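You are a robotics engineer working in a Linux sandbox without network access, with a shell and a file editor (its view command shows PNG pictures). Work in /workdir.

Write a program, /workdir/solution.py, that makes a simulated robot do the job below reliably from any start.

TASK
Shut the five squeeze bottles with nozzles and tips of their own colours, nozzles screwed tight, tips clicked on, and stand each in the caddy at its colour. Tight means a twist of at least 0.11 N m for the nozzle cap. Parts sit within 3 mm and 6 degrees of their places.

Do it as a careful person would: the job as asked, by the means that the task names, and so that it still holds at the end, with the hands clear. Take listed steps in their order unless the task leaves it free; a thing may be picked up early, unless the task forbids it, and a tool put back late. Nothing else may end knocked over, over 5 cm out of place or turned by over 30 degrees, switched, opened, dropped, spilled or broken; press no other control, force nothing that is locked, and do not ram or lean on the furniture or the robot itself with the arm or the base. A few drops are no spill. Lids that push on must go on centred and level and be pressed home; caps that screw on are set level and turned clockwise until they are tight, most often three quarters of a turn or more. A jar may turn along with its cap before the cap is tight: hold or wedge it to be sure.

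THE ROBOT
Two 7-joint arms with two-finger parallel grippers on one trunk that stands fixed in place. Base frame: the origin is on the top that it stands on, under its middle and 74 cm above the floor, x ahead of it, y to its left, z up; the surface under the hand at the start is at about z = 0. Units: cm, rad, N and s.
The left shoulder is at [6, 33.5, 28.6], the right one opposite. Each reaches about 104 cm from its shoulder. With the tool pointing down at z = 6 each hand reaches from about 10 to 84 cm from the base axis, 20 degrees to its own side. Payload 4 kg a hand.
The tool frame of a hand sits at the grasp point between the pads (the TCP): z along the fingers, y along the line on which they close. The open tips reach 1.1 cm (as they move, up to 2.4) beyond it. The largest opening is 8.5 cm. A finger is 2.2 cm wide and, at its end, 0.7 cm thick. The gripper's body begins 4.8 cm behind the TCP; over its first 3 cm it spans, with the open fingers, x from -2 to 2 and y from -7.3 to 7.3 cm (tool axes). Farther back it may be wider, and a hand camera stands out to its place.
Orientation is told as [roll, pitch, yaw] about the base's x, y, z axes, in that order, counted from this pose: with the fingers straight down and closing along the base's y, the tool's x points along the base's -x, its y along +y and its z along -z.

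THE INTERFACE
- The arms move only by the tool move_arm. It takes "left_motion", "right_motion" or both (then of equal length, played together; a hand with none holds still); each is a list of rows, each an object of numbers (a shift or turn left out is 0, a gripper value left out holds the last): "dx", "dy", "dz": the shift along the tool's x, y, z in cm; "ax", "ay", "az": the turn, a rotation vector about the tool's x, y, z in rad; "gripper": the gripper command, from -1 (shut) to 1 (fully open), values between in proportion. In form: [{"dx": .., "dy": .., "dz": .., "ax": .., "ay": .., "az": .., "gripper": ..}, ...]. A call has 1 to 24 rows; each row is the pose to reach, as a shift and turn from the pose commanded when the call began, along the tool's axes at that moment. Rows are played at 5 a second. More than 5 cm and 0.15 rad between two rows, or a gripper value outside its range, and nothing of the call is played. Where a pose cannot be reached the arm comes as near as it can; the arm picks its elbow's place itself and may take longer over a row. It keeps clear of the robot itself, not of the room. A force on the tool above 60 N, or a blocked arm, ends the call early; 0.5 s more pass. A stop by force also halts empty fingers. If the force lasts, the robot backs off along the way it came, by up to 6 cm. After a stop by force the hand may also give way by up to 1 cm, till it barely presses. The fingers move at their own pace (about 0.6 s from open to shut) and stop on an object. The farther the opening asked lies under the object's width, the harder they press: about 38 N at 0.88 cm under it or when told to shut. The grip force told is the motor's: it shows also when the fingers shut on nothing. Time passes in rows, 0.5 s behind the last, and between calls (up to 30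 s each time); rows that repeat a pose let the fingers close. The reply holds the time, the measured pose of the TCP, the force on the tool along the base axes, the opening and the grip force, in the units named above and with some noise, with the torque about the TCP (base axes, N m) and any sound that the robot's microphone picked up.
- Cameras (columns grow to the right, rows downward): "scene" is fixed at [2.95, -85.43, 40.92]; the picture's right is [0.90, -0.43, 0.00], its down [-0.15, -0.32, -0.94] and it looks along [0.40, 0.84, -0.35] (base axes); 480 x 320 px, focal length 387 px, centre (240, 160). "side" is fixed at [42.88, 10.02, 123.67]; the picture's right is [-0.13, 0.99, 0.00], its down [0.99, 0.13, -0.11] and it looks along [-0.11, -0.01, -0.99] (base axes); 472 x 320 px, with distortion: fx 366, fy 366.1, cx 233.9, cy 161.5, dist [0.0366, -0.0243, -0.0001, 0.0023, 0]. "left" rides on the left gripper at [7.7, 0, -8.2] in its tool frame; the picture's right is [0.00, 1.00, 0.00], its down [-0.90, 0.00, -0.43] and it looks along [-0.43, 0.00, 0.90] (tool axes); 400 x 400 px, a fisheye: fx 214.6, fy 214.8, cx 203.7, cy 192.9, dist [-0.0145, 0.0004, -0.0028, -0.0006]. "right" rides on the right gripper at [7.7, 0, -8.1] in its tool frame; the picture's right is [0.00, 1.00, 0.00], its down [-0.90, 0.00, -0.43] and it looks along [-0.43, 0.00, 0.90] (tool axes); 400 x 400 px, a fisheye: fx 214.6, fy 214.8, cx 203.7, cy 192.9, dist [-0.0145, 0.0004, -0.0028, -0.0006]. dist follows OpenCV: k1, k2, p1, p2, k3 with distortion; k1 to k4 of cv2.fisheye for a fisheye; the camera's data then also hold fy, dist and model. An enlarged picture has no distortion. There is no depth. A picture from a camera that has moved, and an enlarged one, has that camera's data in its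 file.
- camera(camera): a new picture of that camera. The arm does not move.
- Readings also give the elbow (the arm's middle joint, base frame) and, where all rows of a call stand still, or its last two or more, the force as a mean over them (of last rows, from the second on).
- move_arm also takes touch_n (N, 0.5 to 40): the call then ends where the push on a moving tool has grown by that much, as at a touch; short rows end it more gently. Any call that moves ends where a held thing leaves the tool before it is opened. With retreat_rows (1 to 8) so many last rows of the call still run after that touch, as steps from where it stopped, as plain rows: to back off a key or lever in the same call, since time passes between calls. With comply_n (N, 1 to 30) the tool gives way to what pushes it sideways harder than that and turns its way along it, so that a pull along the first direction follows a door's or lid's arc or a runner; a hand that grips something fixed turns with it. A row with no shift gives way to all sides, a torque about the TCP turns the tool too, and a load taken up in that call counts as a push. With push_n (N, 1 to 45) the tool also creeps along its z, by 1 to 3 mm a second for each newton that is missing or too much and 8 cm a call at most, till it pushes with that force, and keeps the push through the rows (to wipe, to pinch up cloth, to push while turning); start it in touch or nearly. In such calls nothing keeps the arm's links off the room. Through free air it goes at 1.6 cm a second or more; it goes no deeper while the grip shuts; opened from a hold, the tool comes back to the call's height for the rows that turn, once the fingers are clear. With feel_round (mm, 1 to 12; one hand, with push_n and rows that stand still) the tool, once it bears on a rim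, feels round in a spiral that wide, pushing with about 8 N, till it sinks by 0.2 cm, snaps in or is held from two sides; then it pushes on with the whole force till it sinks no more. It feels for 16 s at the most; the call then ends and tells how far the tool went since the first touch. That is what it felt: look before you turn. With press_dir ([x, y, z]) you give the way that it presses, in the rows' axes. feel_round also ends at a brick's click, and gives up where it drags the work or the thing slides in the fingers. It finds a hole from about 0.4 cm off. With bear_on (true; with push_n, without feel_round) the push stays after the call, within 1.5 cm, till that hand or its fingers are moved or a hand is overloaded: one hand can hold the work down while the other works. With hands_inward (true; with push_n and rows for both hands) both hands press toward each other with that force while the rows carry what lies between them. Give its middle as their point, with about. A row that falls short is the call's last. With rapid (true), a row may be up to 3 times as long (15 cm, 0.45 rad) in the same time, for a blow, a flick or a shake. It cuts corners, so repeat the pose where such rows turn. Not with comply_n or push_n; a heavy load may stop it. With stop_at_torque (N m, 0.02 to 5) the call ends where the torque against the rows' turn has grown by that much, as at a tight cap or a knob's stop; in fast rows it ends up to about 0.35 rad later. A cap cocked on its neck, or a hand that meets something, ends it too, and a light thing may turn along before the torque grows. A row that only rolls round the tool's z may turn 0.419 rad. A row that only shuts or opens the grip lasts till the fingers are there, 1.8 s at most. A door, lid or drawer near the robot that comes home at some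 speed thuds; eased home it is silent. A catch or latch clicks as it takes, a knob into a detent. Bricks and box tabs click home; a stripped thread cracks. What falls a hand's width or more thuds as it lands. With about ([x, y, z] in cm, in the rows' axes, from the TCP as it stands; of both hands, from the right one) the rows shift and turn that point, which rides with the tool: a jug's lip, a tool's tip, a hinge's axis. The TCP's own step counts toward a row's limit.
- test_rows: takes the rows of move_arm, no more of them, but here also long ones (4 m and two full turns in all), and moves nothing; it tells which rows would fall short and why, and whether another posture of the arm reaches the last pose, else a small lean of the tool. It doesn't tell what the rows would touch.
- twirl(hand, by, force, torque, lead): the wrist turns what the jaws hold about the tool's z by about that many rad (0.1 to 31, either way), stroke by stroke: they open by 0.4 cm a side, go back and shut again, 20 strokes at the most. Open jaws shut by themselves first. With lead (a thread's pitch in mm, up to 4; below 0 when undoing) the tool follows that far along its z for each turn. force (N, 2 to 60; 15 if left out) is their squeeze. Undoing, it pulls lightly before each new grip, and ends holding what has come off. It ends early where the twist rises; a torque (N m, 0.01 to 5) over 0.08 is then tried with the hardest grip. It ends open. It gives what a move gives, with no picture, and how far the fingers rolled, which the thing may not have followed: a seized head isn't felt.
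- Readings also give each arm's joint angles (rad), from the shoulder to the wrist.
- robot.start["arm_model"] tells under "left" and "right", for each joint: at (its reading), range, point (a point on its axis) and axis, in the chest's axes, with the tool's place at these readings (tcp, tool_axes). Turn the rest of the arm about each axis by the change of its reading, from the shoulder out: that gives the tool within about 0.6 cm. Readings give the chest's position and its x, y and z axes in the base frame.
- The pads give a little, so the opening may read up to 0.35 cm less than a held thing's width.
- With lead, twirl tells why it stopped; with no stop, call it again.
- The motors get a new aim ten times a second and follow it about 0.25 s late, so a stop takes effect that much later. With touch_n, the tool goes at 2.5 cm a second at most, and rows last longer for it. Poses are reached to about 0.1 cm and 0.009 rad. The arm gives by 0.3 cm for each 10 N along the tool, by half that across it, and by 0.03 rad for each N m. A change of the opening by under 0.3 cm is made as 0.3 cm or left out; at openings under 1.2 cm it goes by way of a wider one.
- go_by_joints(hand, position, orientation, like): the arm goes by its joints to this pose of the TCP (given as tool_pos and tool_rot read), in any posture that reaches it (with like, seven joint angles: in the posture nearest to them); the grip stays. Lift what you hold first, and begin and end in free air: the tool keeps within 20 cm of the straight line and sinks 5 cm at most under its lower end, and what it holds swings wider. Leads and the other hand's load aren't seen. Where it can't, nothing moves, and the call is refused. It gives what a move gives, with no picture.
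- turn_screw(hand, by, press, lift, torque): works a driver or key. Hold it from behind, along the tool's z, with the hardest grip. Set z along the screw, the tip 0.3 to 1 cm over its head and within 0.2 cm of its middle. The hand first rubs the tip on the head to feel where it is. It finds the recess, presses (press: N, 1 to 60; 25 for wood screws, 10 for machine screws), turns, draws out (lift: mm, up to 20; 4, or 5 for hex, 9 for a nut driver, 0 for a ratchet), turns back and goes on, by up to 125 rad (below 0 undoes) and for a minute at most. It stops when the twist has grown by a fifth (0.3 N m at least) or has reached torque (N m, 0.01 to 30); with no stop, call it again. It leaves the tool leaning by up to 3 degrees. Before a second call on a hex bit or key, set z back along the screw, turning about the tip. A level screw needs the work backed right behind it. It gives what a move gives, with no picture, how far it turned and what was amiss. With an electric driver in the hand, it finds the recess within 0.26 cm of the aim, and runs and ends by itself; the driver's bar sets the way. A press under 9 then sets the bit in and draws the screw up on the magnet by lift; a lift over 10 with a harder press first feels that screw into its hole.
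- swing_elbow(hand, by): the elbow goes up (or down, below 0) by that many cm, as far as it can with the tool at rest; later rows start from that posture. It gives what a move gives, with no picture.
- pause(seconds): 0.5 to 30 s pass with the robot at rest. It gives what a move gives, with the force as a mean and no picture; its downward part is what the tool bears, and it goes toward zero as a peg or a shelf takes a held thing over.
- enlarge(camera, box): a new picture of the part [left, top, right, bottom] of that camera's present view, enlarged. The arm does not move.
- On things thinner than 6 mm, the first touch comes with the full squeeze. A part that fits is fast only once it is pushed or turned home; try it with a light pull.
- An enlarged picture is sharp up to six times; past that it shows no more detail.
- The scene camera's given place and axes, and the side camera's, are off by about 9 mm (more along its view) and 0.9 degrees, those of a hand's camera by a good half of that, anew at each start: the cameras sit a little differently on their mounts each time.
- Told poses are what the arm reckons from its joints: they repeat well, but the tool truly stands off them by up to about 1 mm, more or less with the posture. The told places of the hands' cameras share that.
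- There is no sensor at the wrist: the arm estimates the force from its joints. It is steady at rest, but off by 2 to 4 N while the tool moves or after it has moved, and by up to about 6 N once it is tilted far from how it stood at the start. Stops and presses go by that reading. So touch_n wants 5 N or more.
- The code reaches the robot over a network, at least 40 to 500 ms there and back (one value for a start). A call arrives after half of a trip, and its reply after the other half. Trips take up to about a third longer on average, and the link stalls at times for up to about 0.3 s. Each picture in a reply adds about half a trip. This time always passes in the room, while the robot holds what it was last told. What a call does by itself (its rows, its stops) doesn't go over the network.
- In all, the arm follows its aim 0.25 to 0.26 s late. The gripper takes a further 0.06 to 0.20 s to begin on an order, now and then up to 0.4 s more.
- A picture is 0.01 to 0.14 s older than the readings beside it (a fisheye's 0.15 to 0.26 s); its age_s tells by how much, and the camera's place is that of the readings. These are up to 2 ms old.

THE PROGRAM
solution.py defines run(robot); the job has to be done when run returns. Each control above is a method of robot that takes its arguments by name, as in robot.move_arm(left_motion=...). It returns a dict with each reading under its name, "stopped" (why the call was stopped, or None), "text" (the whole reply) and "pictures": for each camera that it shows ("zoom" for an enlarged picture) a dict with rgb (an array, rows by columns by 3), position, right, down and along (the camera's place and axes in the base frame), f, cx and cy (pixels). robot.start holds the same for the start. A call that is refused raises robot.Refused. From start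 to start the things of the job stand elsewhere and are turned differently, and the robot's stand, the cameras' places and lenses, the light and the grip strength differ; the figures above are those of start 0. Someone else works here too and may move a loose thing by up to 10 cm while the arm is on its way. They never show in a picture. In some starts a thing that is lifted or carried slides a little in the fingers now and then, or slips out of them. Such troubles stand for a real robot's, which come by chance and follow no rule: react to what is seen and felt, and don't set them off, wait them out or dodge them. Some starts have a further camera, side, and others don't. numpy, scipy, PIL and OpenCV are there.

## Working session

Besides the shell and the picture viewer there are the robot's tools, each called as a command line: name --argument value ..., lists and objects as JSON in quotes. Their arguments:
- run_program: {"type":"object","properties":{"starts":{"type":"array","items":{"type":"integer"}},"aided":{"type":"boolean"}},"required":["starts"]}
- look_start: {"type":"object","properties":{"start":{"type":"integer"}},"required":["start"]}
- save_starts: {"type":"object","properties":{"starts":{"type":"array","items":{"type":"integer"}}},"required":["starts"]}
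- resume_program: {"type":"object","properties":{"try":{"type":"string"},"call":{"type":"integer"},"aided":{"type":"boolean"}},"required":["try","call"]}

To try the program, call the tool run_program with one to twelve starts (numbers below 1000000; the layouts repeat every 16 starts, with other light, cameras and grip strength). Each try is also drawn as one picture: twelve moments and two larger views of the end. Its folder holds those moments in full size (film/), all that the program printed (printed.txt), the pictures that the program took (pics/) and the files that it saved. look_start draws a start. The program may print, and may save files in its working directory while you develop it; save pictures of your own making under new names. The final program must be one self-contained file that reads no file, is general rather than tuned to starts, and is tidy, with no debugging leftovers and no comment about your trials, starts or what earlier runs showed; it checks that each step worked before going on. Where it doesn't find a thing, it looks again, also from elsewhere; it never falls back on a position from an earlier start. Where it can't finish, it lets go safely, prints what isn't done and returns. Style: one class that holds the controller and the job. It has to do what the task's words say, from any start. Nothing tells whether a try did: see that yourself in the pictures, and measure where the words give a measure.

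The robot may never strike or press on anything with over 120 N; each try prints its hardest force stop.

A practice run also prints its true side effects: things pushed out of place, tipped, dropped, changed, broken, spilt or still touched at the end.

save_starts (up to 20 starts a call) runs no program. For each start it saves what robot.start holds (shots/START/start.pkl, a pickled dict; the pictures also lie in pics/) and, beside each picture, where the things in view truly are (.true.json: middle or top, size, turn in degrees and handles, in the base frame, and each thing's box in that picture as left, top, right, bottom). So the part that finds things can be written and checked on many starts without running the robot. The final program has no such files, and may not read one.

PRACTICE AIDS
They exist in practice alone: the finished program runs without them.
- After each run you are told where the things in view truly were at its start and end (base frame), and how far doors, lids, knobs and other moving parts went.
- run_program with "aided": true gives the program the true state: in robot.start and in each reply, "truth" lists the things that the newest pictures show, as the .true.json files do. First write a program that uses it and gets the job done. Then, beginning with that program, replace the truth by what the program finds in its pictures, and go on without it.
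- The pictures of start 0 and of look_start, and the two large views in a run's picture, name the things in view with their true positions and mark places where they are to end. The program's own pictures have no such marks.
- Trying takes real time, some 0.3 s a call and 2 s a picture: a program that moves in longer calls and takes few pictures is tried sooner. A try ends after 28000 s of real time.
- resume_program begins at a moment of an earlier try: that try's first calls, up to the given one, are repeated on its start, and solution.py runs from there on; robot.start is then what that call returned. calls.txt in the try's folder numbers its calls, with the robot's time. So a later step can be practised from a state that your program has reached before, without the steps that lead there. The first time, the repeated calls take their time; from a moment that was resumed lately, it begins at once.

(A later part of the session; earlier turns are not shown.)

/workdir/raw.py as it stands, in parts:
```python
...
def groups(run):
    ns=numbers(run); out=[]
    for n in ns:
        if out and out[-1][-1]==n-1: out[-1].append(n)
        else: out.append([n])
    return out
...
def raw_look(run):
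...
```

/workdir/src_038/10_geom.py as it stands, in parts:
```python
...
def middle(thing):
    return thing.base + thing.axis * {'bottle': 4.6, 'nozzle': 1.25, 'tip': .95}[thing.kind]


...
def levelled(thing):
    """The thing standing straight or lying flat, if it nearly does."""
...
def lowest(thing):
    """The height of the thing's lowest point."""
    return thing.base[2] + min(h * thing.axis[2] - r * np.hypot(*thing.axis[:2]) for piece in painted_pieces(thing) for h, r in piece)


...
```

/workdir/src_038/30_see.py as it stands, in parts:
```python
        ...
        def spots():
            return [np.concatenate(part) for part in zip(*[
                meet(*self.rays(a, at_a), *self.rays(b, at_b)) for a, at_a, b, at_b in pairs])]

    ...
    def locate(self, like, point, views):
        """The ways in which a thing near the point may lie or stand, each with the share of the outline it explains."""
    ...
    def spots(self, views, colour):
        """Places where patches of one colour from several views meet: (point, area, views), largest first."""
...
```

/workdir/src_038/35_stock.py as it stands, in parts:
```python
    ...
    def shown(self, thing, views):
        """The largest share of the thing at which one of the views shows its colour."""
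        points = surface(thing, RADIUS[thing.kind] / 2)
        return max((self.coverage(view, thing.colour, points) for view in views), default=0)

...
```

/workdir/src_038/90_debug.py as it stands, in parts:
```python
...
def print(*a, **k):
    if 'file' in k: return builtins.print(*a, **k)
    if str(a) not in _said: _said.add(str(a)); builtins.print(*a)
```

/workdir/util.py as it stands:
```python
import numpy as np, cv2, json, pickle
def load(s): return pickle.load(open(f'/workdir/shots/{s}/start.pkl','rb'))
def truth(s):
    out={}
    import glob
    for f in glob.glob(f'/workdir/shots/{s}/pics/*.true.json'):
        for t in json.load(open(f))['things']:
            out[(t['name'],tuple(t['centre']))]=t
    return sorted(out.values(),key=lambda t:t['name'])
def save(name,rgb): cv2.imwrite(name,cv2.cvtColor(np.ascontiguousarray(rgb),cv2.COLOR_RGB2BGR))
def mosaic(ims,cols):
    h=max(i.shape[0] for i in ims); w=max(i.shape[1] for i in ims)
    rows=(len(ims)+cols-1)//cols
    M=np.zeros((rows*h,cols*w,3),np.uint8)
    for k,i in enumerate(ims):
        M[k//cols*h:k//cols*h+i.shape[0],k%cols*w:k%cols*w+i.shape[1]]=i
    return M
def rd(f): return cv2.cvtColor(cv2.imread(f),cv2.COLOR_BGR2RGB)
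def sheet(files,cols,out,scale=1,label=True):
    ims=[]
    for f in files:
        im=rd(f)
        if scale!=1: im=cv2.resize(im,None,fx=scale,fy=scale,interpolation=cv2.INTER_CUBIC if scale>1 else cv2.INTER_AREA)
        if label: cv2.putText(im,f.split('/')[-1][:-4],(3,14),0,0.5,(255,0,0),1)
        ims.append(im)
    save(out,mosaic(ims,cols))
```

View /workdir/v/w2011.png

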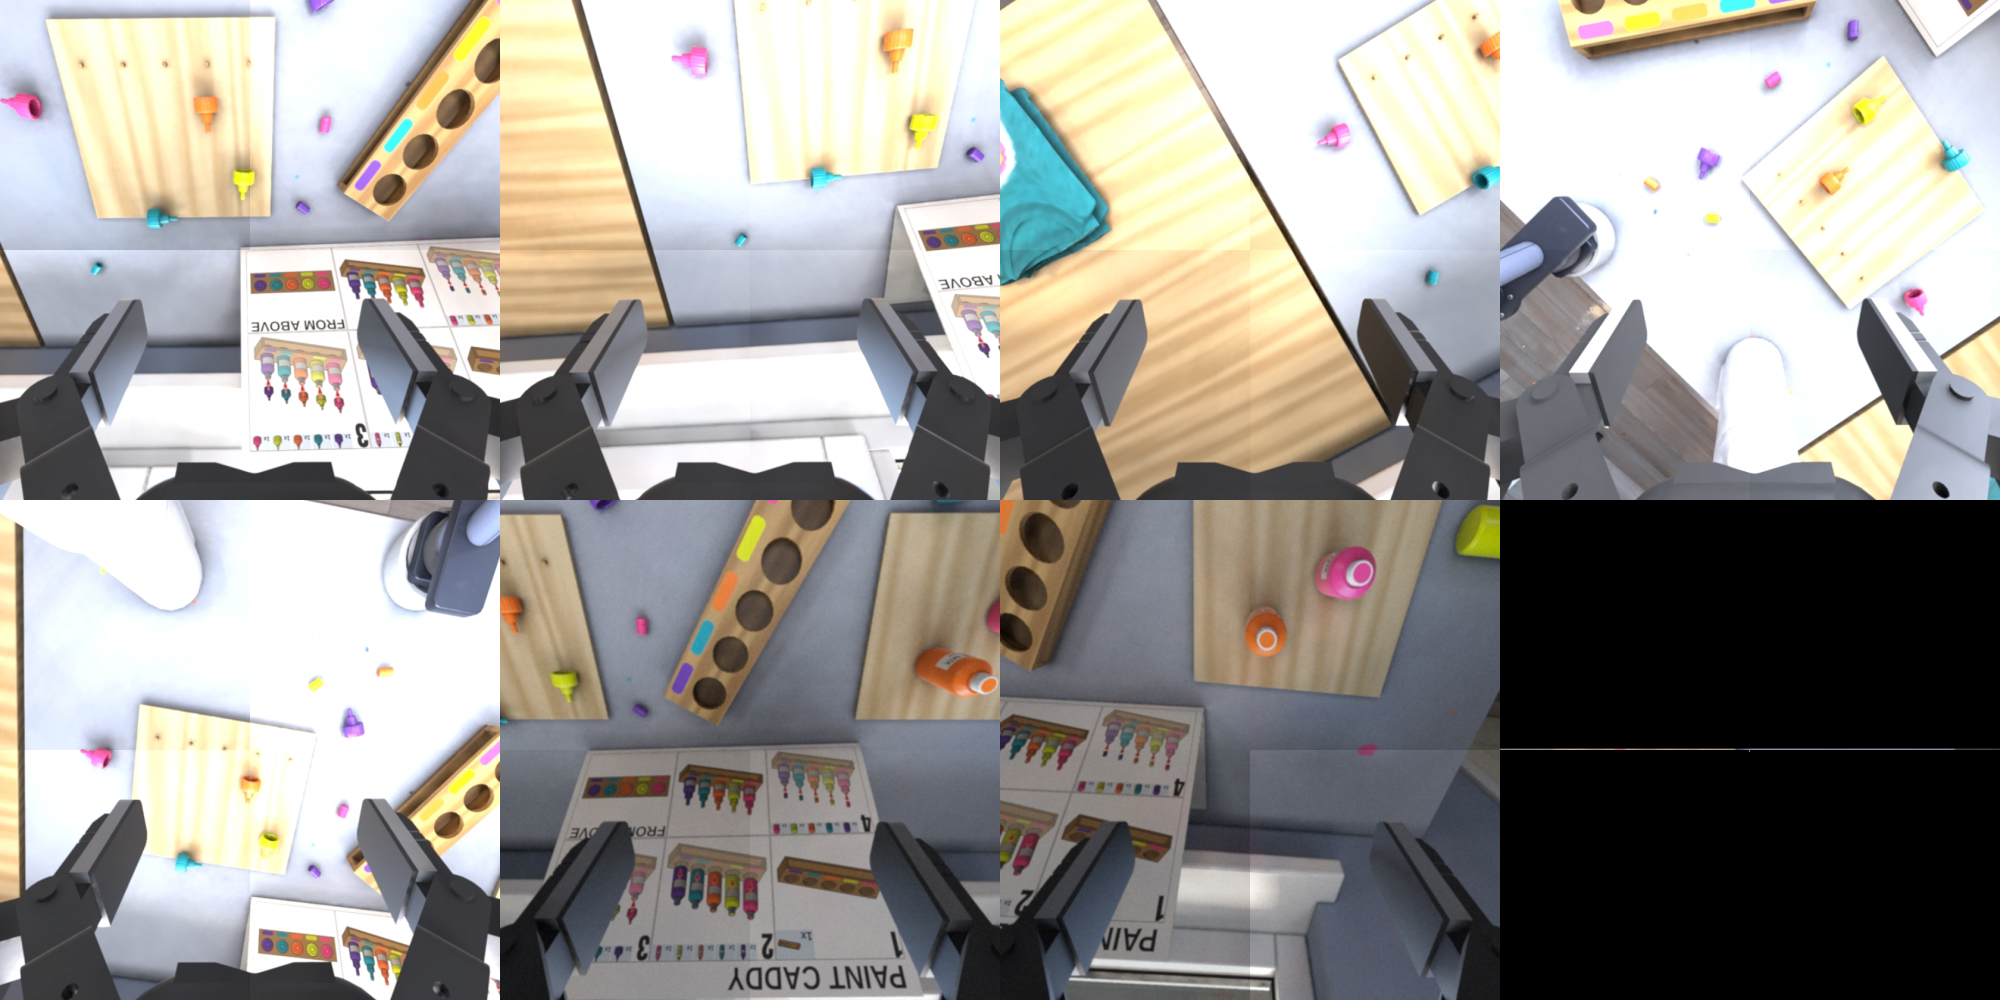

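View /workdir/v/w2004.png

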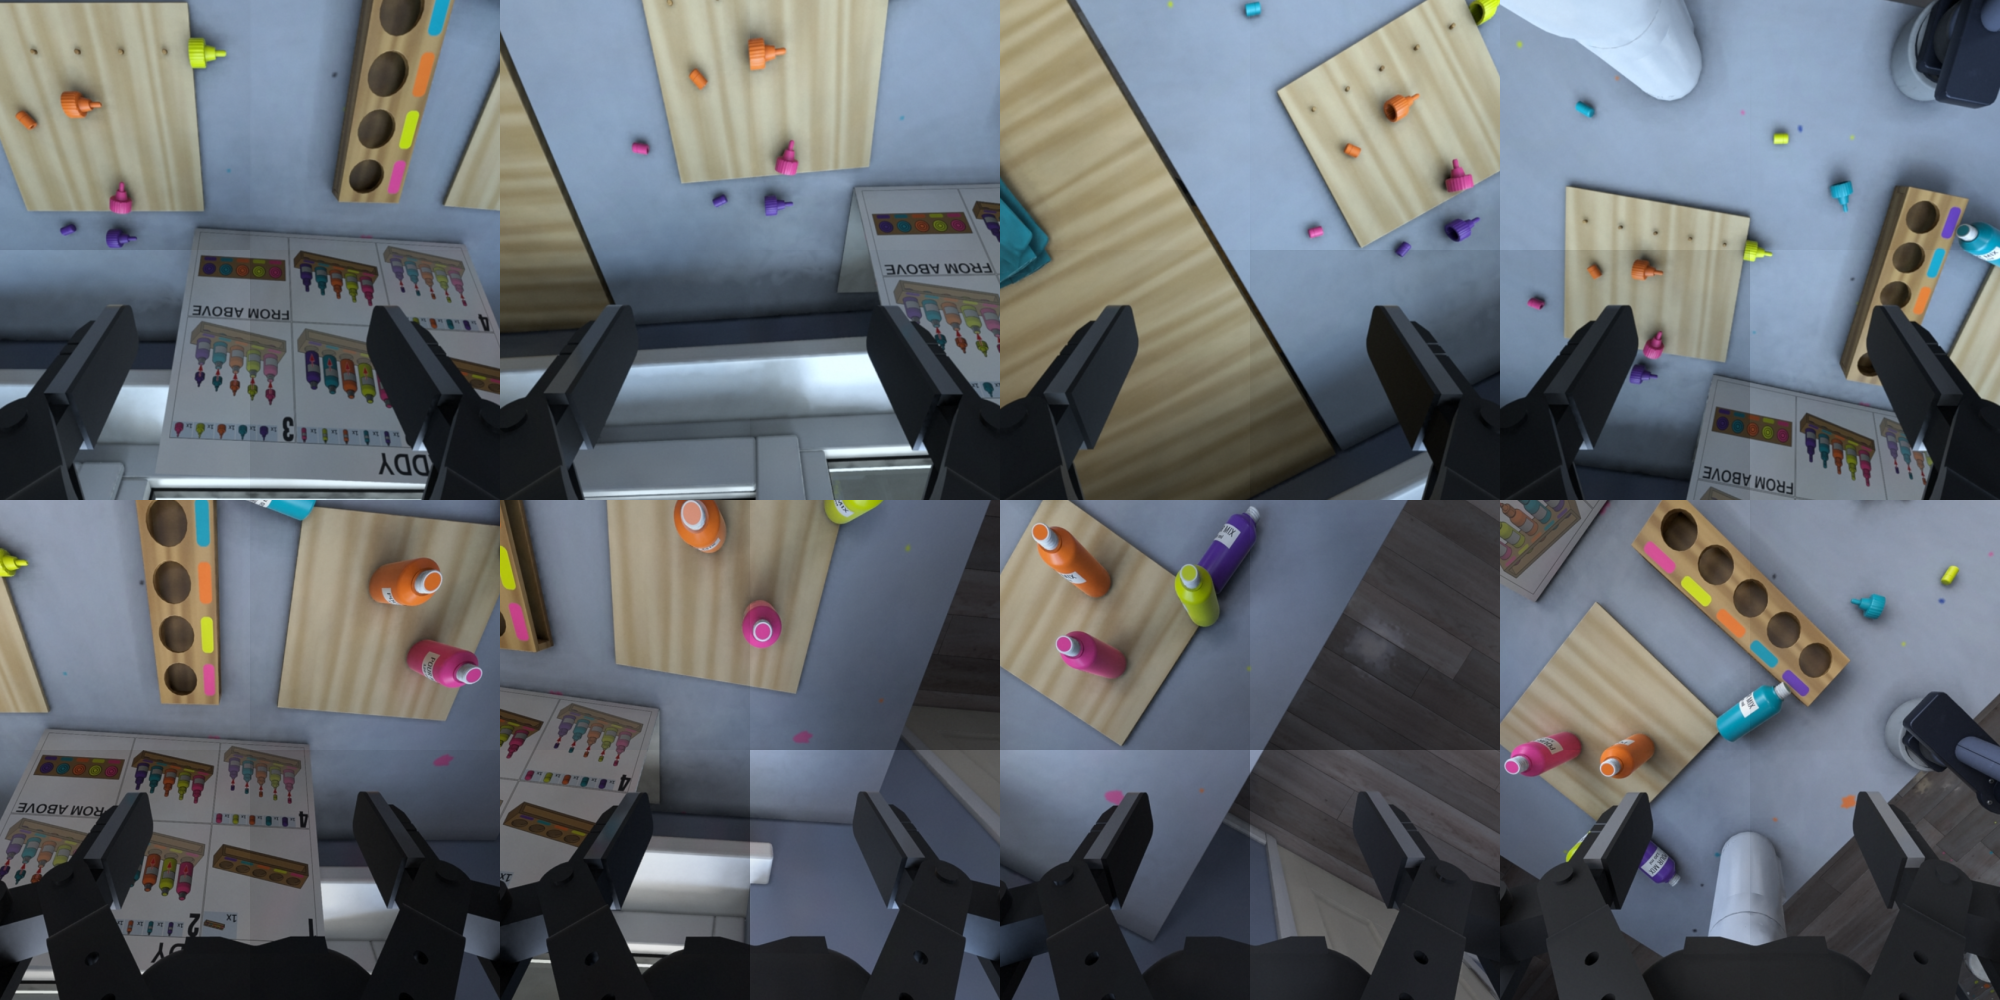

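```bash
cd /workdir; cat > t55.py <<'EOF'
from raw import *
run='038_start2004'
j,V=raw_look(run)
print(j.lost)
for k,t in j.things.items(): print(k,t.base,t.axis)
for p,a,vs in j.spots(V,'pink'): print('spot',p,round(a,2),[v.number for v in vs])
like=j.things['tip','pink']
for p,a,vs in j.spots(V,'pink'):
    if .9<a<4.6 and p[2]<6.5:
        for t,s in j.locate(like,p,V): print(p,middle(t),t.axis,round(s,2),round(lowest(levelled(t)),2),j.shown(t,V))
print([ (g[0],len(g)) for g in groups(run)][:200])
EOF
export OMP_NUM_THREADS=1 OPENBLAS_NUM_THREADS=1; python t55.py
```

```text
{('tip', 'pink')}
('bottle', 'pink') [39.51 35.25  0.9 ] [0. 0. 1.]
('bottle', 'yellow') [26.96 43.06  0.9 ] [0. 0. 1.]
('bottle', 'orange') [30.88 28.46  0.9 ] [0. 0. 1.]
('bottle', 'teal') [20.78 10.1   4.8 ] [ 0.23  0.91 -0.35]
('bottle', 'purple') [23.97 41.74  2.05] [-0.99  0.15  0.  ]
('nozzle', 'pink') [ 46.84 -30.54   2.3 ] [-0.97  0.25  0.  ]
('nozzle', 'yellow') [ 28.45 -18.95   1.4 ] [0.01 1.   0.  ]
('nozzle', 'orange') [ 33.67 -34.08   2.3 ] [-0.  1.  0.]
('nozzle', 'teal') [17.1  -7.85  1.4 ] [0.9  0.43 0.  ]
('nozzle', 'purple') [ 52.01 -33.4    1.4 ] [-0.03  1.    0.  ]
('tip', 'pink') [ 31. -10.  20.] [0. 0. 1.]
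('tip', 'yellow') [ 12.84 -17.77   0.65] [-0.16  0.99  0.  ]
('tip', 'orange') [ 36.22 -39.64   1.55] [-0.8 -0.6  0. ]
('tip', 'teal') [ 13.17 -43.64   0.65] [0.34 0.94 0.  ]
('tip', 'purple') [ 51.23 -40.84   0.65] [-0.4   0.92  0.  ]
spot [39.3  35.33  5.44] 21.96 [71, 79, 87, 95, 104, 113]
spot [ 45.67 -30.27   2.19] 6.91 [9, 17, 26, 34, 44, 52, 61]
spot [41.92  6.32  4.26] 5.36 [9, 79, 113, 71]
spot [56.83  4.07  8.39] 2.37 [9, 79, 61, 71]
spot [54.86 -8.69  6.39] 2.26 [9, 17, 61, 71]
spot [55.59  4.38  6.24] 1.3 [9, 79, 61, 71]
spot [54.06 -8.64  4.99] 1.0 [9, 17, 61, 71]
spot [ 42.48 -49.36   0.68] 1.0 [17, 26, 34, 44, 61]
spot [39.43 35.29 12.01] 0.78 [71, 79, 87, 95, 113]
[54.86 -8.69  6.39] [54.93 -8.55  6.3 ] [ 0.02 -0.99 -0.12] 0.56 5.65 0.6289308176100629
[54.86 -8.69  6.39] [54.86 -8.69  6.25] [-0.02 -0.    1.  ] 0.56 5.3 0.8238993710691824
[54.86 -8.69  6.39] [54.86 -8.69  6.15] [-0.02 -0.    1.  ] 0.57 5.2 0.8679245283018868
[55.59  4.38  6.24] [56.03  4.28  6.38] [-0.62  0.6  -0.51] 0.42 5.43 0.5471698113207547
[55.59  4.38  6.24] [55.88  4.49  6.73] [-0. -0.  1.] 0.38 5.78 0.4716981132075472
[55.59  4.38  6.24] [55.88  4.49  6.63] [-0. -0.  1.] 0.38 5.68 0.44025157232704404
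[54.06 -8.64  4.99] [54.68 -8.69  5.29] [ 0.9  -0.06  0.44] 0.55 4.32 0.8427672955974843
[54.06 -8.64  4.99] [53.73 -8.63  4.38] [-0.  0. -1.] 0.44 3.43 0.29559748427672955
[54.06 -8.64  4.99] [54.4  -8.66  5.55] [ 0. -0.  1.] 0.43 4.6 0.7547169811320755
[ 42.48 -49.36   0.68] [ 41.92 -49.17   0.47] [ 0.87 -0.32  0.37] 0.49 -0.46 0.39622641509433965
[ 42.48 -49.36   0.68] [ 42.75 -49.42   1.24] [-0. -0.  1.] 0.49 0.29 0.44025157232704404
[ 42.48 -49.36   0.68] [ 42.75 -49.42   1.13] [-0. -0.  1.] 0.49 0.18 0.44654088050314467
[(9, 4), (17, 4), (26, 4), (34, 4), (44, 4), (52, 4), (61, 4), (71, 4), (79, 4), (87, 4), (95, 4), (104, 2), (107, 2), (113, 4), (121, 4), (134, 1), (137, 1), (144, 1), (154, 1), (157, 1), (160, 1), (162, 1), (169, 1), (171, 1), (179, 1), (182, 1), (189, 1), (198, 1), (200, 1), (206, 1), (209, 1), (219, 1), (221, 1), (223, 1), (237, 1), (239, 1), (241, 1), (255, 1), (257, 1), (259, 1), (269, 1), (271, 1), (273, 1), (281, 1), (284, 1), (292, 1), (299, 1), (301, 1), (304, 1), (306, 1), (317, 1), (319, 1), (321, 1), (332, 1), (341, 1), (344, 1), (357, 1), (360, 1), (367, 1), (371, 1), (373, 1), (378, 1), (380, 1), (393, 4), (400, 4), (407, 4), (416, 4), (423, 4), (431, 2), (434, 2), (442, 4), (450, 2), (453, 2), (458, 4), (466, 4), (476, 4), (483, 4), (491, 4), (502, 4), (510, 4), (517, 4), (526, 4), (537, 1), (540, 1), (546, 1), (554, 1), (556, 1), (560, 1), (562, 1), (568, 1), (570, 1), (578, 1), (582, 1), (588, 1), (596, 1), (598, 1), (603, 1), (605, 1), (615, 1), (617, 1), (619, 1), (636, 1), (639, 1), (641, 1), (655, 1), (657, 1), (659, 1), (670, 1), (672, 1), (674, 1), (677, 1), (684, 4), (691, 4), (698, 4), (707, 4), (714, 4), (722, 4), (730, 4), (738, 4), (746, 4), (757, 1), (759, 1), (761, 1), (771, 1), (785, 1), (788, 1), (794, 1), (802, 1),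 (804, 1), (808, 1), (810, 1), (817, 1), (819, 1), (828, 1), (831, 1), (837, 1), (846, 1), (848, 1), (854, 1), (856, 1), (865, 1), (867, 1), (870, 1), (882, 1), (884, 1), (886, 1), (898, 1), (901, 1), (903, 1), (912, 1), (914, 1), (916, 1), (924, 1), (927, 1), (937, 4), (944, 4), (952, 4), (960, 4), (967, 4), (974, 4), (983, 1), (986, 1), (993, 1), (997, 1), (1008, 1), (1011, 1), (1017, 1), (1026, 1), (1028, 1), (1031, 1), (1033, 1), (1043, 1), (1045, 1), (1047, 1), (1060, 1), (1073, 1), (1076, 1), (1090, 1), (1093, 1), (1099, 1), (1105, 1), (1107, 1), (1110, 1), (1112, 1), (1126, 1), (1129, 1), (1135, 1), (1141, 1), (1155, 1), (1158, 1), (1164, 1), (1170, 1), (1177, 1), (1180, 1), (1186, 1), (1196, 1), (1198, 1), (1201, 1), (1203, 1), (1207, 1)]
```

save_starts --starts '[3000,3001,3002,3003,3004,3005,3006,3007,3008,3009,3010,3011,3012,3013,3014,3015,3016,3017,3018,3019]'

```text
shots/3000: start.pkl, pics/000_scene.true.json, pics/000_right.true.json, pics/000_left.true.json, pics/000_side.true.json
shots/3001: start.pkl, pics/000_scene.true.json, pics/000_right.true.json, pics/000_left.true.json, pics/000_side.true.json
shots/3002: start.pkl, pics/000_scene.true.json, pics/000_right.true.json, pics/000_left.true.json, pics/000_side.true.json
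shots/3003: start.pkl, pics/000_scene.true.json, pics/000_right.true.json, pics/000_left.true.json, pics/000_side.true.json
shots/3004: start.pkl, pics/000_scene.true.json, pics/000_right.true.json, pics/000_left.true.json, pics/000_side.true.json
shots/3005: start.pkl, pics/000_scene.true.json, pics/000_right.true.json, pics/000_left.true.json, pics/000_side.true.json
shots/3006: start.pkl, pics/000_scene.true.json, pics/000_right.true.json, pics/000_left.true.json, pics/000_side.true.json
shots/3007: start.pkl, pics/000_scene.true.json, pics/000_right.true.json, pics/000_left.true.json, pics/000_side.true.json
shots/3008: start.pkl, pics/000_scene.true.json, pics/000_right.true.json, pics/000_left.true.json, pics/000_side.true.json
shots/3009: start.pkl, pics/000_scene.true.json, pics/000_right.true.json, pics/000_left.true.json, pics/000_side.true.json
shots/3010: start.pkl, pics/000_scene.true.json, pics/000_right.true.json, pics/000_left.true.json, pics/000_side.true.json
shots/3011: start.pkl, pics/000_scene.true.json, pics/000_right.true.json, pics/000_left.true.json, pics/000_side.true.json
shots/3012: start.pkl, pics/000_scene.true.json, pics/000_right.true.json, pics/000_left.true.json, pics/000_side.true.json
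shots/3013: start.pkl, pics/000_scene.true.json, pics/000_right.true.json, pics/000_left.true.json, pics/000_side.true.json
shots/3014: start.pkl, pics/000_scene.true.json, pics/000_right.true.json, pics/000_left.true.json, pics/000_side.true.json
shots/3015: start.pkl, pics/000_scene.true.json, pics/000_right.true.json, pics/000_left.true.json, pics/000_side.true.json
shots/3016: start.pkl, pics/000_scene.true.json, pics/000_right.true.json, pics/000_left.true.json, pics/000_side.true.json
shots/3017: start.pkl, pics/000_scene.true.json, pics/000_right.true.json, pics/000_left.true.json, pics/000_side.true.json
shots/3018: start.pkl, pics/000_scene.true.json, pics/000_right.true.json, pics/000_left.true.json, pics/000_side.true.json
shots/3019: start.pkl, pics/000_scene.true.json, pics/000_right.true.json, pics/000_left.true.json, pics/000_side.true.json
```

save_starts --starts '[3020,3021,3022,3023,3024,3025,3026,3027,3028,3029,3030,3031,3032,3033,3034,3035,3036,3037,3038,3039]'

```text
shots/3020: start.pkl, pics/000_scene.true.json, pics/000_right.true.json, pics/000_left.true.json, pics/000_side.true.json
shots/3021: start.pkl, pics/000_scene.true.json, pics/000_right.true.json, pics/000_left.true.json, pics/000_side.true.json
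shots/3022: start.pkl, pics/000_scene.true.json, pics/000_right.true.json, pics/000_left.true.json, pics/000_side.true.json
shots/3023: start.pkl, pics/000_scene.true.json, pics/000_right.true.json, pics/000_left.true.json, pics/000_side.true.json
shots/3024: start.pkl, pics/000_scene.true.json, pics/000_right.true.json, pics/000_left.true.json, pics/000_side.true.json
shots/3025: start.pkl, pics/000_scene.true.json, pics/000_right.true.json, pics/000_left.true.json, pics/000_side.true.json
shots/3026: start.pkl, pics/000_scene.true.json, pics/000_right.true.json, pics/000_left.true.json, pics/000_side.true.json
shots/3027: start.pkl, pics/000_scene.true.json, pics/000_right.true.json, pics/000_left.true.json, pics/000_side.true.json
shots/3028: start.pkl, pics/000_scene.true.json, pics/000_right.true.json, pics/000_left.true.json, pics/000_side.true.json
shots/3029: start.pkl, pics/000_scene.true.json, pics/000_right.true.json, pics/000_left.true.json, pics/000_side.true.json
shots/3030: start.pkl, pics/000_scene.true.json, pics/000_right.true.json, pics/000_left.true.json, pics/000_side.true.json
shots/3031: start.pkl, pics/000_scene.true.json, pics/000_right.true.json, pics/000_left.true.json, pics/000_side.true.json
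shots/3032: start.pkl, pics/000_scene.true.json, pics/000_right.true.json, pics/000_left.true.json, pics/000_side.true.json
shots/3033: start.pkl, pics/000_scene.true.json, pics/000_right.true.json, pics/000_left.true.json, pics/000_side.true.json
shots/3034: start.pkl, pics/000_scene.true.json, pics/000_right.true.json, pics/000_left.true.json, pics/000_side.true.json
shots/3035: start.pkl, pics/000_scene.true.json, pics/000_right.true.json, pics/000_left.true.json, pics/000_side.true.json
shots/3036: start.pkl, pics/000_scene.true.json, pics/000_right.true.json, pics/000_left.true.json, pics/000_side.true.json
shots/3037: start.pkl, pics/000_scene.true.json, pics/000_right.true.json, pics/000_left.true.json, pics/000_side.true.json
shots/3038: start.pkl, pics/000_scene.true.json, pics/000_right.true.json, pics/000_left.true.json, pics/000_side.true.json
shots/3039: start.pkl, pics/000_scene.true.json, pics/000_right.true.json, pics/000_left.true.json, pics/000_side.true.json
```

save_starts --starts '[3040,3041,3042,3043,3044,3045,3046,3047,3048,3049,3050,3051,3052,3053,3054,3055,3056,3057,3058,3059]'

```text
shots/3040: start.pkl, pics/000_scene.true.json, pics/000_right.true.json, pics/000_left.true.json, pics/000_side.true.json
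shots/3041: start.pkl, pics/000_scene.true.json, pics/000_right.true.json, pics/000_left.true.json, pics/000_side.true.json
shots/3042: start.pkl, pics/000_scene.true.json, pics/000_right.true.json, pics/000_left.true.json, pics/000_side.true.json
shots/3043: start.pkl, pics/000_scene.true.json, pics/000_right.true.json, pics/000_left.true.json, pics/000_side.true.json
shots/3044: start.pkl, pics/000_scene.true.json, pics/000_right.true.json, pics/000_left.true.json, pics/000_side.true.json
shots/3045: start.pkl, pics/000_scene.true.json, pics/000_right.true.json, pics/000_left.true.json, pics/000_side.true.json
shots/3046: start.pkl, pics/000_scene.true.json, pics/000_right.true.json, pics/000_left.true.json, pics/000_side.true.json
shots/3047: start.pkl, pics/000_scene.true.json, pics/000_right.true.json, pics/000_left.true.json, pics/000_side.true.json
shots/3048: start.pkl, pics/000_scene.true.json, pics/000_right.true.json, pics/000_left.true.json, pics/000_side.true.json
shots/3049: start.pkl, pics/000_scene.true.json, pics/000_right.true.json, pics/000_left.true.json, pics/000_side.true.json
shots/3050: start.pkl, pics/000_scene.true.json, pics/000_right.true.json, pics/000_left.true.json, pics/000_side.true.json
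shots/3051: start.pkl, pics/000_scene.true.json, pics/000_right.true.json, pics/000_left.true.json, pics/000_side.true.json
shots/3052: start.pkl, pics/000_scene.true.json, pics/000_right.true.json, pics/000_left.true.json, pics/000_side.true.json
shots/3053: start.pkl, pics/000_scene.true.json, pics/000_right.true.json, pics/000_left.true.json, pics/000_side.true.json
shots/3054: start.pkl, pics/000_scene.true.json, pics/000_right.true.json, pics/000_left.true.json, pics/000_side.true.json
shots/3055: start.pkl, pics/000_scene.true.json, pics/000_right.true.json, pics/000_left.true.json, pics/000_side.true.json
shots/3056: start.pkl, pics/000_scene.true.json, pics/000_right.true.json, pics/000_left.true.json, pics/000_side.true.json
shots/3057: start.pkl, pics/000_scene.true.json, pics/000_right.true.json, pics/000_left.true.json, pics/000_side.true.json
shots/3058: start.pkl, pics/000_scene.true.json, pics/000_right.true.json, pics/000_left.true.json, pics/000_side.true.json
shots/3059: start.pkl, pics/000_scene.true.json, pics/000_right.true.json, pics/000_left.true.json, pics/000_side.true.json
```

save_starts --starts '[3060,3061,3062,3063,3064,3065,3066,3067,3068,3069,3070,3071,3072,3073,3074,3075,3076,3077,3078,3079]'

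```text
shots/3060: start.pkl, pics/000_scene.true.json, pics/000_right.true.json, pics/000_left.true.json, pics/000_side.true.json
shots/3061: start.pkl, pics/000_scene.true.json, pics/000_right.true.json, pics/000_left.true.json, pics/000_side.true.json
shots/3062: start.pkl, pics/000_scene.true.json, pics/000_right.true.json, pics/000_left.true.json, pics/000_side.true.json
shots/3063: start.pkl, pics/000_scene.true.json, pics/000_right.true.json, pics/000_left.true.json, pics/000_side.true.json
shots/3064: start.pkl, pics/000_scene.true.json, pics/000_right.true.json, pics/000_left.true.json, pics/000_side.true.json
shots/3065: start.pkl, pics/000_scene.true.json, pics/000_right.true.json, pics/000_left.true.json, pics/000_side.true.json
shots/3066: start.pkl, pics/000_scene.true.json, pics/000_right.true.json, pics/000_left.true.json, pics/000_side.true.json
shots/3067: start.pkl, pics/000_scene.true.json, pics/000_right.true.json, pics/000_left.true.json, pics/000_side.true.json
shots/3068: start.pkl, pics/000_scene.true.json, pics/000_right.true.json, pics/000_left.true.json, pics/000_side.true.json
shots/3069: start.pkl, pics/000_scene.true.json, pics/000_right.true.json, pics/000_left.true.json, pics/000_side.true.json
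shots/3070: start.pkl, pics/000_scene.true.json, pics/000_right.true.json, pics/000_left.true.json, pics/000_side.true.json
shots/3071: start.pkl, pics/000_scene.true.json, pics/000_right.true.json, pics/000_left.true.json, pics/000_side.true.json
shots/3072: start.pkl, pics/000_scene.true.json, pics/000_right.true.json, pics/000_left.true.json, pics/000_side.true.json
shots/3073: start.pkl, pics/000_scene.true.json, pics/000_right.true.json, pics/000_left.true.json, pics/000_side.true.json
shots/3074: start.pkl, pics/000_scene.true.json, pics/000_right.true.json, pics/000_left.true.json, pics/000_side.true.json
shots/3075: start.pkl, pics/000_scene.true.json, pics/000_right.true.json, pics/000_left.true.json, pics/000_side.true.json
shots/3076: start.pkl, pics/000_scene.true.json, pics/000_right.true.json, pics/000_left.true.json, pics/000_side.true.json
shots/3077: start.pkl, pics/000_scene.true.json, pics/000_right.true.json, pics/000_left.true.json, pics/000_side.true.json
shots/3078: start.pkl, pics/000_scene.true.json, pics/000_right.true.json, pics/000_left.true.json, pics/000_side.true.json
shots/3079: start.pkl, pics/000_scene.true.json, pics/000_right.true.json, pics/000_left.true.json, pics/000_side.true.json
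```

save_starts --starts '[3080,3081,3082,3083,3084,3085,3086,3087,3088,3089,3090,3091,3092,3093,3094,3095,3096,3097,3098,3099]'

```text
shots/3080: start.pkl, pics/000_scene.true.json, pics/000_right.true.json, pics/000_left.true.json, pics/000_side.true.json
shots/3081: start.pkl, pics/000_scene.true.json, pics/000_right.true.json, pics/000_left.true.json, pics/000_side.true.json
shots/3082: start.pkl, pics/000_scene.true.json, pics/000_right.true.json, pics/000_left.true.json, pics/000_side.true.json
shots/3083: start.pkl, pics/000_scene.true.json, pics/000_right.true.json, pics/000_left.true.json, pics/000_side.true.json
shots/3084: start.pkl, pics/000_scene.true.json, pics/000_right.true.json, pics/000_left.true.json, pics/000_side.true.json
shots/3085: start.pkl, pics/000_scene.true.json, pics/000_right.true.json, pics/000_left.true.json, pics/000_side.true.json
shots/3086: start.pkl, pics/000_scene.true.json, pics/000_right.true.json, pics/000_left.true.json, pics/000_side.true.json
shots/3087: start.pkl, pics/000_scene.true.json, pics/000_right.true.json, pics/000_left.true.json, pics/000_side.true.json
shots/3088: start.pkl, pics/000_scene.true.json, pics/000_right.true.json, pics/000_left.true.json, pics/000_side.true.json
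shots/3089: start.pkl, pics/000_scene.true.json, pics/000_right.true.json, pics/000_left.true.json, pics/000_side.true.json
shots/3090: start.pkl, pics/000_scene.true.json, pics/000_right.true.json, pics/000_left.true.json, pics/000_side.true.json
shots/3091: start.pkl, pics/000_scene.true.json, pics/000_right.true.json, pics/000_left.true.json, pics/000_side.true.json
shots/3092: start.pkl, pics/000_scene.true.json, pics/000_right.true.json, pics/000_left.true.json, pics/000_side.true.json
shots/3093: start.pkl, pics/000_scene.true.json, pics/000_right.true.json, pics/000_left.true.json, pics/000_side.true.json
shots/3094: start.pkl, pics/000_scene.true.json, pics/000_right.true.json, pics/000_left.true.json, pics/000_side.true.json
shots/3095: start.pkl, pics/000_scene.true.json, pics/000_right.true.json, pics/000_left.true.json, pics/000_side.true.json
shots/3096: start.pkl, pics/000_scene.true.json, pics/000_right.true.json, pics/000_left.true.json, pics/000_side.true.json
shots/3097: start.pkl, pics/000_scene.true.json, pics/000_right.true.json, pics/000_left.true.json, pics/000_side.true.json
shots/3098: start.pkl, pics/000_scene.true.json, pics/000_right.true.json, pics/000_left.true.json, pics/000_side.true.json
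shots/3099: start.pkl, pics/000_scene.true.json, pics/000_right.true.json, pics/000_left.true.json, pics/000_side.true.json
```

```bash
cd /workdir; cat > t56.py <<'EOF'
from util import *
import os
S=sorted(int(s) for s in os.listdir('shots'))
rows=[]
for s in S:
    st=load(s)
    for h in ('left','right'):
        im=st['pictures'][h]['rgb']; c=im[40:300,60:340].reshape(-1,3).astype(float)
        rows.append((s,h,np.median(c.mean(1)),(c.max(1)>250).mean(),np.log(c[:,0].mean()/c[:,2].mean()),im))
rows.sort(key=lambda r:r[2])
print(len(rows)); print(np.percentile([r[2] for r in rows],[0,1,5,25,50,75,95,99,100]).round())
print(np.percentile([r[3] for r in rows],[50,75,90,95,99,100]).round(2))
def lab(r):
    im=cv2.resize(r[5],(250,250),interpolation=cv2.INTER_AREA); cv2.putText(im,f'{r[0]}{r[1][0]} {r[2]:.0f}',(3,240),0,.6,(255,0,0),2); return im
a=[lab(r) for r in rows[:8]+rows[-8:]]
rows.sort(key=lambda r:r[4]); a+=[lab(r) for r in rows[:8]+rows[-8:]]
save('v/a.png',mosaic(a,8))
EOF
python t56.py
```

```text
256
[ 98. 104. 121. 136. 147. 164. 185. 202. 235.]
[0.   0.01 0.08 0.18 0.31 0.52]
```

View /workdir/v/a.png

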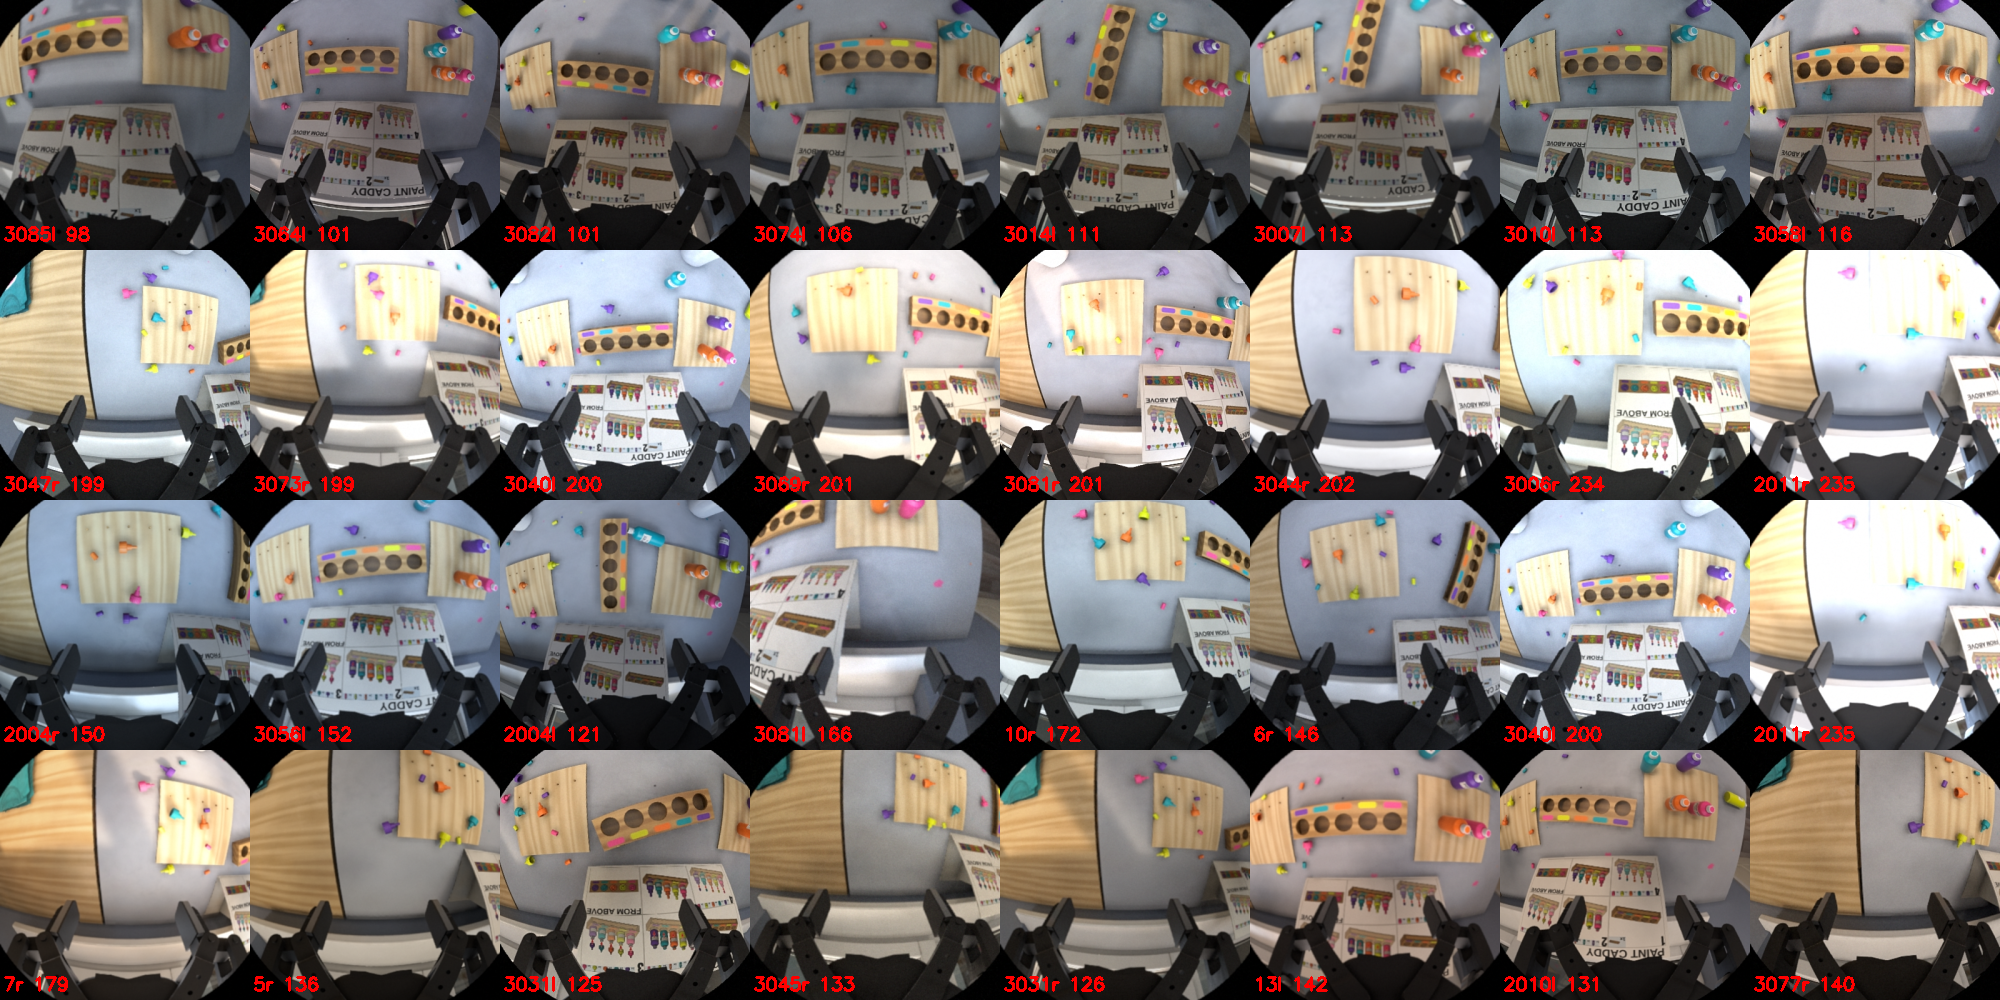

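View /workdir/runs/038_start2005/film.png

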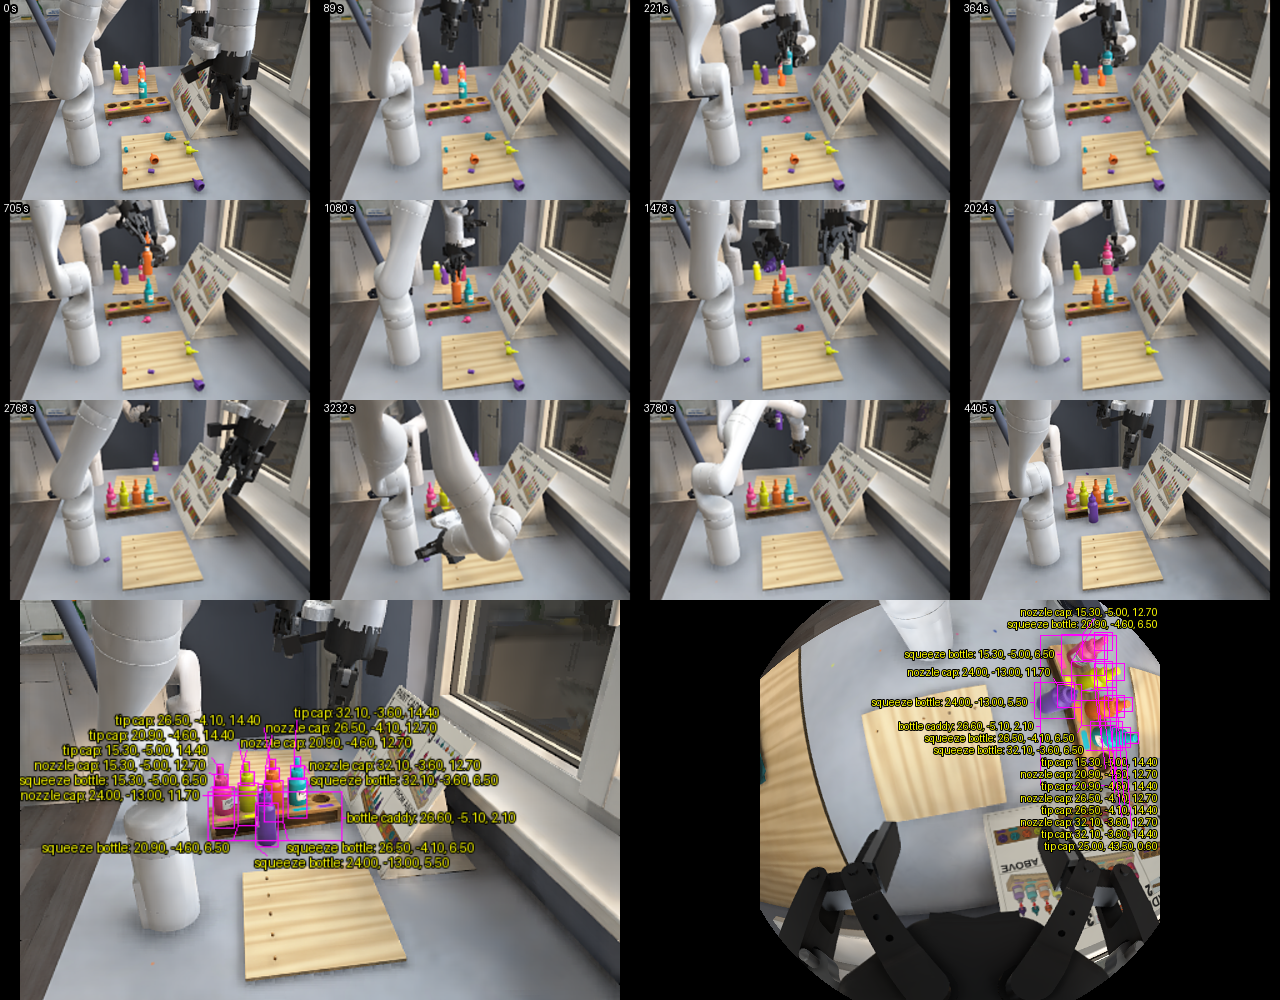

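```bash
cd /workdir; python - <<'EOF'
L=[l.split() for l in open('runs/038_start2005/calls.txt')]
m={'move_arm':'m','go_by_joints':'J','pause':'','enlarge':'E'}
out=''
for k,l in enumerate(L):
    if k%50==0: out+=f'\n{l[0]} {l[1]}s '
    out+=m.get(l[3],l[3])+('!' if len(l)>4 else '')
print(out)
print([l for l in L if len(l)>4][:5])
EOF
```

```text
1 1.1s mmJmJJmEEEEJmEEEEJmEEEEJmEEEEJJmEEEEJmEEEEJm
51 80.5s EEEEmJmEEEEJmEEEEJmEEEEJmEEEEJJmEEEEJmEEEEJ
101 142.8s mEEEEmJmJmEmEmmmmEJmJmmEEmmEEmmmmEEmJmJm
151 241.4s EmEmmmmmEJmJmmEEmmEEmmmmJmmmEEEmmmmmmmmJ
201 345.9s mmmEEEmmmmmmmmmJmmmEEEmmmmmmmEEEmmJmJmEm
251 438.6s EmmmmmEmJmJmmEEmmmmEEmmmJmmmEEEmmmmmJmJm
301 521.0s EmmmmmmmEmEmmmmmmmmmmmEmEmmmmEmJmEEmmEEmm
351 591.8s mmmmmmJmJmEmEmmmmEmJmJmmEEmEEmmmmmmEEmJmJ
401 669.1s mEmEmmmmEmJJJmJmmEEmmEEmmmJmmmEEEmmmmmmJ
451 765.6s mmmEEEmmmmmmJmmmEEEmmmmmmmJmmmEEEmmmmmmm
501 858.9s EEEmmJmEmEmmmmEJmmJJmEmmmmmmJmEmEmmmmEmJJ
551 943.2s mJmmEEmmmmEEmmmmJmmmEEEmmmmmJmmJmEmmmmmmm
601 1023.4s EmEmmmmmmmmmmEmEmmmmEmJmEEmmmmEEmmmmmmmJmJ
651 1099.1s mEmEmmmmEmJmJmmEEmmmEEmmmmmEEmJmJJmEmEm
701 1170.8s mmmEmJJmJmmEEmmEEmmmmJmmmEEEmmmmmmJJmmmE
751 1266.1s EEmmmmmmmmJmmmEEEmmmmmmmmEEEmmJmEmEmmmmE
801 1361.3s JJmmEEmmmEEmmmJmmmEEEmmmmmmmJmmmJmEEEEJmE
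851 1433.3s EEEJmEEEEmJmJJmEmEmmmmmEmJmEmmmmJmEEEEmJmJm
901 1510.4s EEEEJmEEEEJmJJmEJmmmmmmmJmEmEmmmmEmJJmEmJmJm
951 1600.5s EmEmmmmmmmmmmmmmmmmmmmmmmmmmmmmmmmmmmmmmmmmmmmmm
1001 1654.8s mmmmmmmmmmmmmmmmmmmmmmmmmmmmmmmmmmmmmmmmmmmmmmmmmm
1051 1706.8s mmmmmmmmmmmmmmmmmmmmmmmmmmmmmmmmmmmmmmmmmmmmmmmmmm
1101 1758.5s mmJmmmmmmmmmmmmmmmmmmmmmmmmmmmmmmJmEmEmmmmEJmmJ
1151 1854.0s mmEEmEEmmmmEEmJmJmEmEmmmmEmJJmEmmmmmmmJm
1201 1928.3s EmEmmmmEJJmJmmEEmEEmmmmJmmmEEEmmmmmmJJmm
1251 2027.8s mEEEmmmmmmJmmmEEEmmmmmmmEEEmmJmJmEmEmmm
1301 2122.5s mmEmJJmJmmEEmEEmmmmJmmmEEEmmmmmJmJJmEmmmm
1351 2210.8s mmmEmEmmmmmmmmmEmEmmmmEJJmEEmmmmEEmmmmmmm
1401 2282.9s mJmEmEmmmmEJmJmmEEmEEmmmmEEmJmJmEmEmmmm
1451 2357.3s EmJJmJmmEEmmmmEEmmmmJmmmEEEmmmmmmJmmmEE
1501 2458.3s EmmmmmmJmmmEEEmmmmmmmmmmEEEmmJmJmEmEmmmmE
1551 2552.7s mJJmJmmEEmmmmEEmmmmJmmmEEEmmmmmmmJmJmEmmmm
1601 2636.7s mmmEmEmmmmmmmmEmEmmmmEJmEEmmmmEEmmmmmmmmJ
1651 2709.9s mEEEEJJmEEEEJmEEEEmJmEEEEJmEEEEJJmEEEEJJJmE
1701 2793.4s EEEJJmEEEEJmEEEEJJmEEEEmJmEEEEJmEEEEJJmEEEEJ
1751 2876.0s JJJmEEEEJJmEEEEJmEEEEJJmEEEEmJmEmEmmmmEJmE
1801 2952.8s mmmmmmJmJJmEmEmmmmEJmJmmEEmmmmEEmmmmmEEE
1851 3029.2s mJmJJmEmEmmmmmmmmmmmmmmmmmmmmmmmmmmmmmmmmmmmmmmm
1901 3091.5s Jmmmmmmmmmmmmmmmmmmmmmmmmmmmmmmmmmmmmmmmmmmmmmmmmm
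1951 3143.7s mmmmmmmmmmmmmmmmmmmmmmmmmmmmmmmmmmmmmmmmmmmmmmmmmm
2001 3208.1s mmmmmmmmmmmJJmEEEEJmEEEEJmEEEEmJJmEEEEJmEEEEJ
2051 3296.5s JmEEEEJJmEEEEJJmEEEEJmEEEEmmJmEEEEJmEEEEJJm
2101 3373.7s EEEEJJmEEEEJJmEEEEJmEEEEmJmEmEmmmmEJmEmmmmm
2151 3453.2s mJmJmEmEmmmmEJmmJJJJmmEEmmmmEEmmmmEEEmJJ
2201 3536.5s mEmEmmmmEJmmJJJJmEmmmmmmJJmEmEmmmmEJmEmmmm
2251 3673.1s mmmEmEmmmmEJmEmmmmmmJmEmEmmmmEJmJmEmmmmmmm
2301 3797.5s EmEmmmmEJmEmmmmmmmEmEmmmmEmJmEmmmmmmmEmE
2351 3928.7s mmmmEJmmJmEmmmmmmmEmEmmmmEJmmJmEmmmmmmmEmE
2401 4073.1s mmmmmEJmmEmmJmEEEEJmEEEEJmEEEEJmEEEEJmEEEEJ
2451 4175.5s JmEEEEJJmEEEEJmJmmmEEEmmmmmJmJmEmmmmmmJmEEE
2501 4247.9s EJmEEEEJmEEEEmJmEEEEJmEEEEJmEEEEJmEEEEJJmEE
2551 4305.7s EEJmEEEEJmEEEEmJJmEEEEJmEEEEJmEEEEJmEEEEJJm
2601 4370.7s EEEEJmEEEEJmEEEEJmJm
[]
```

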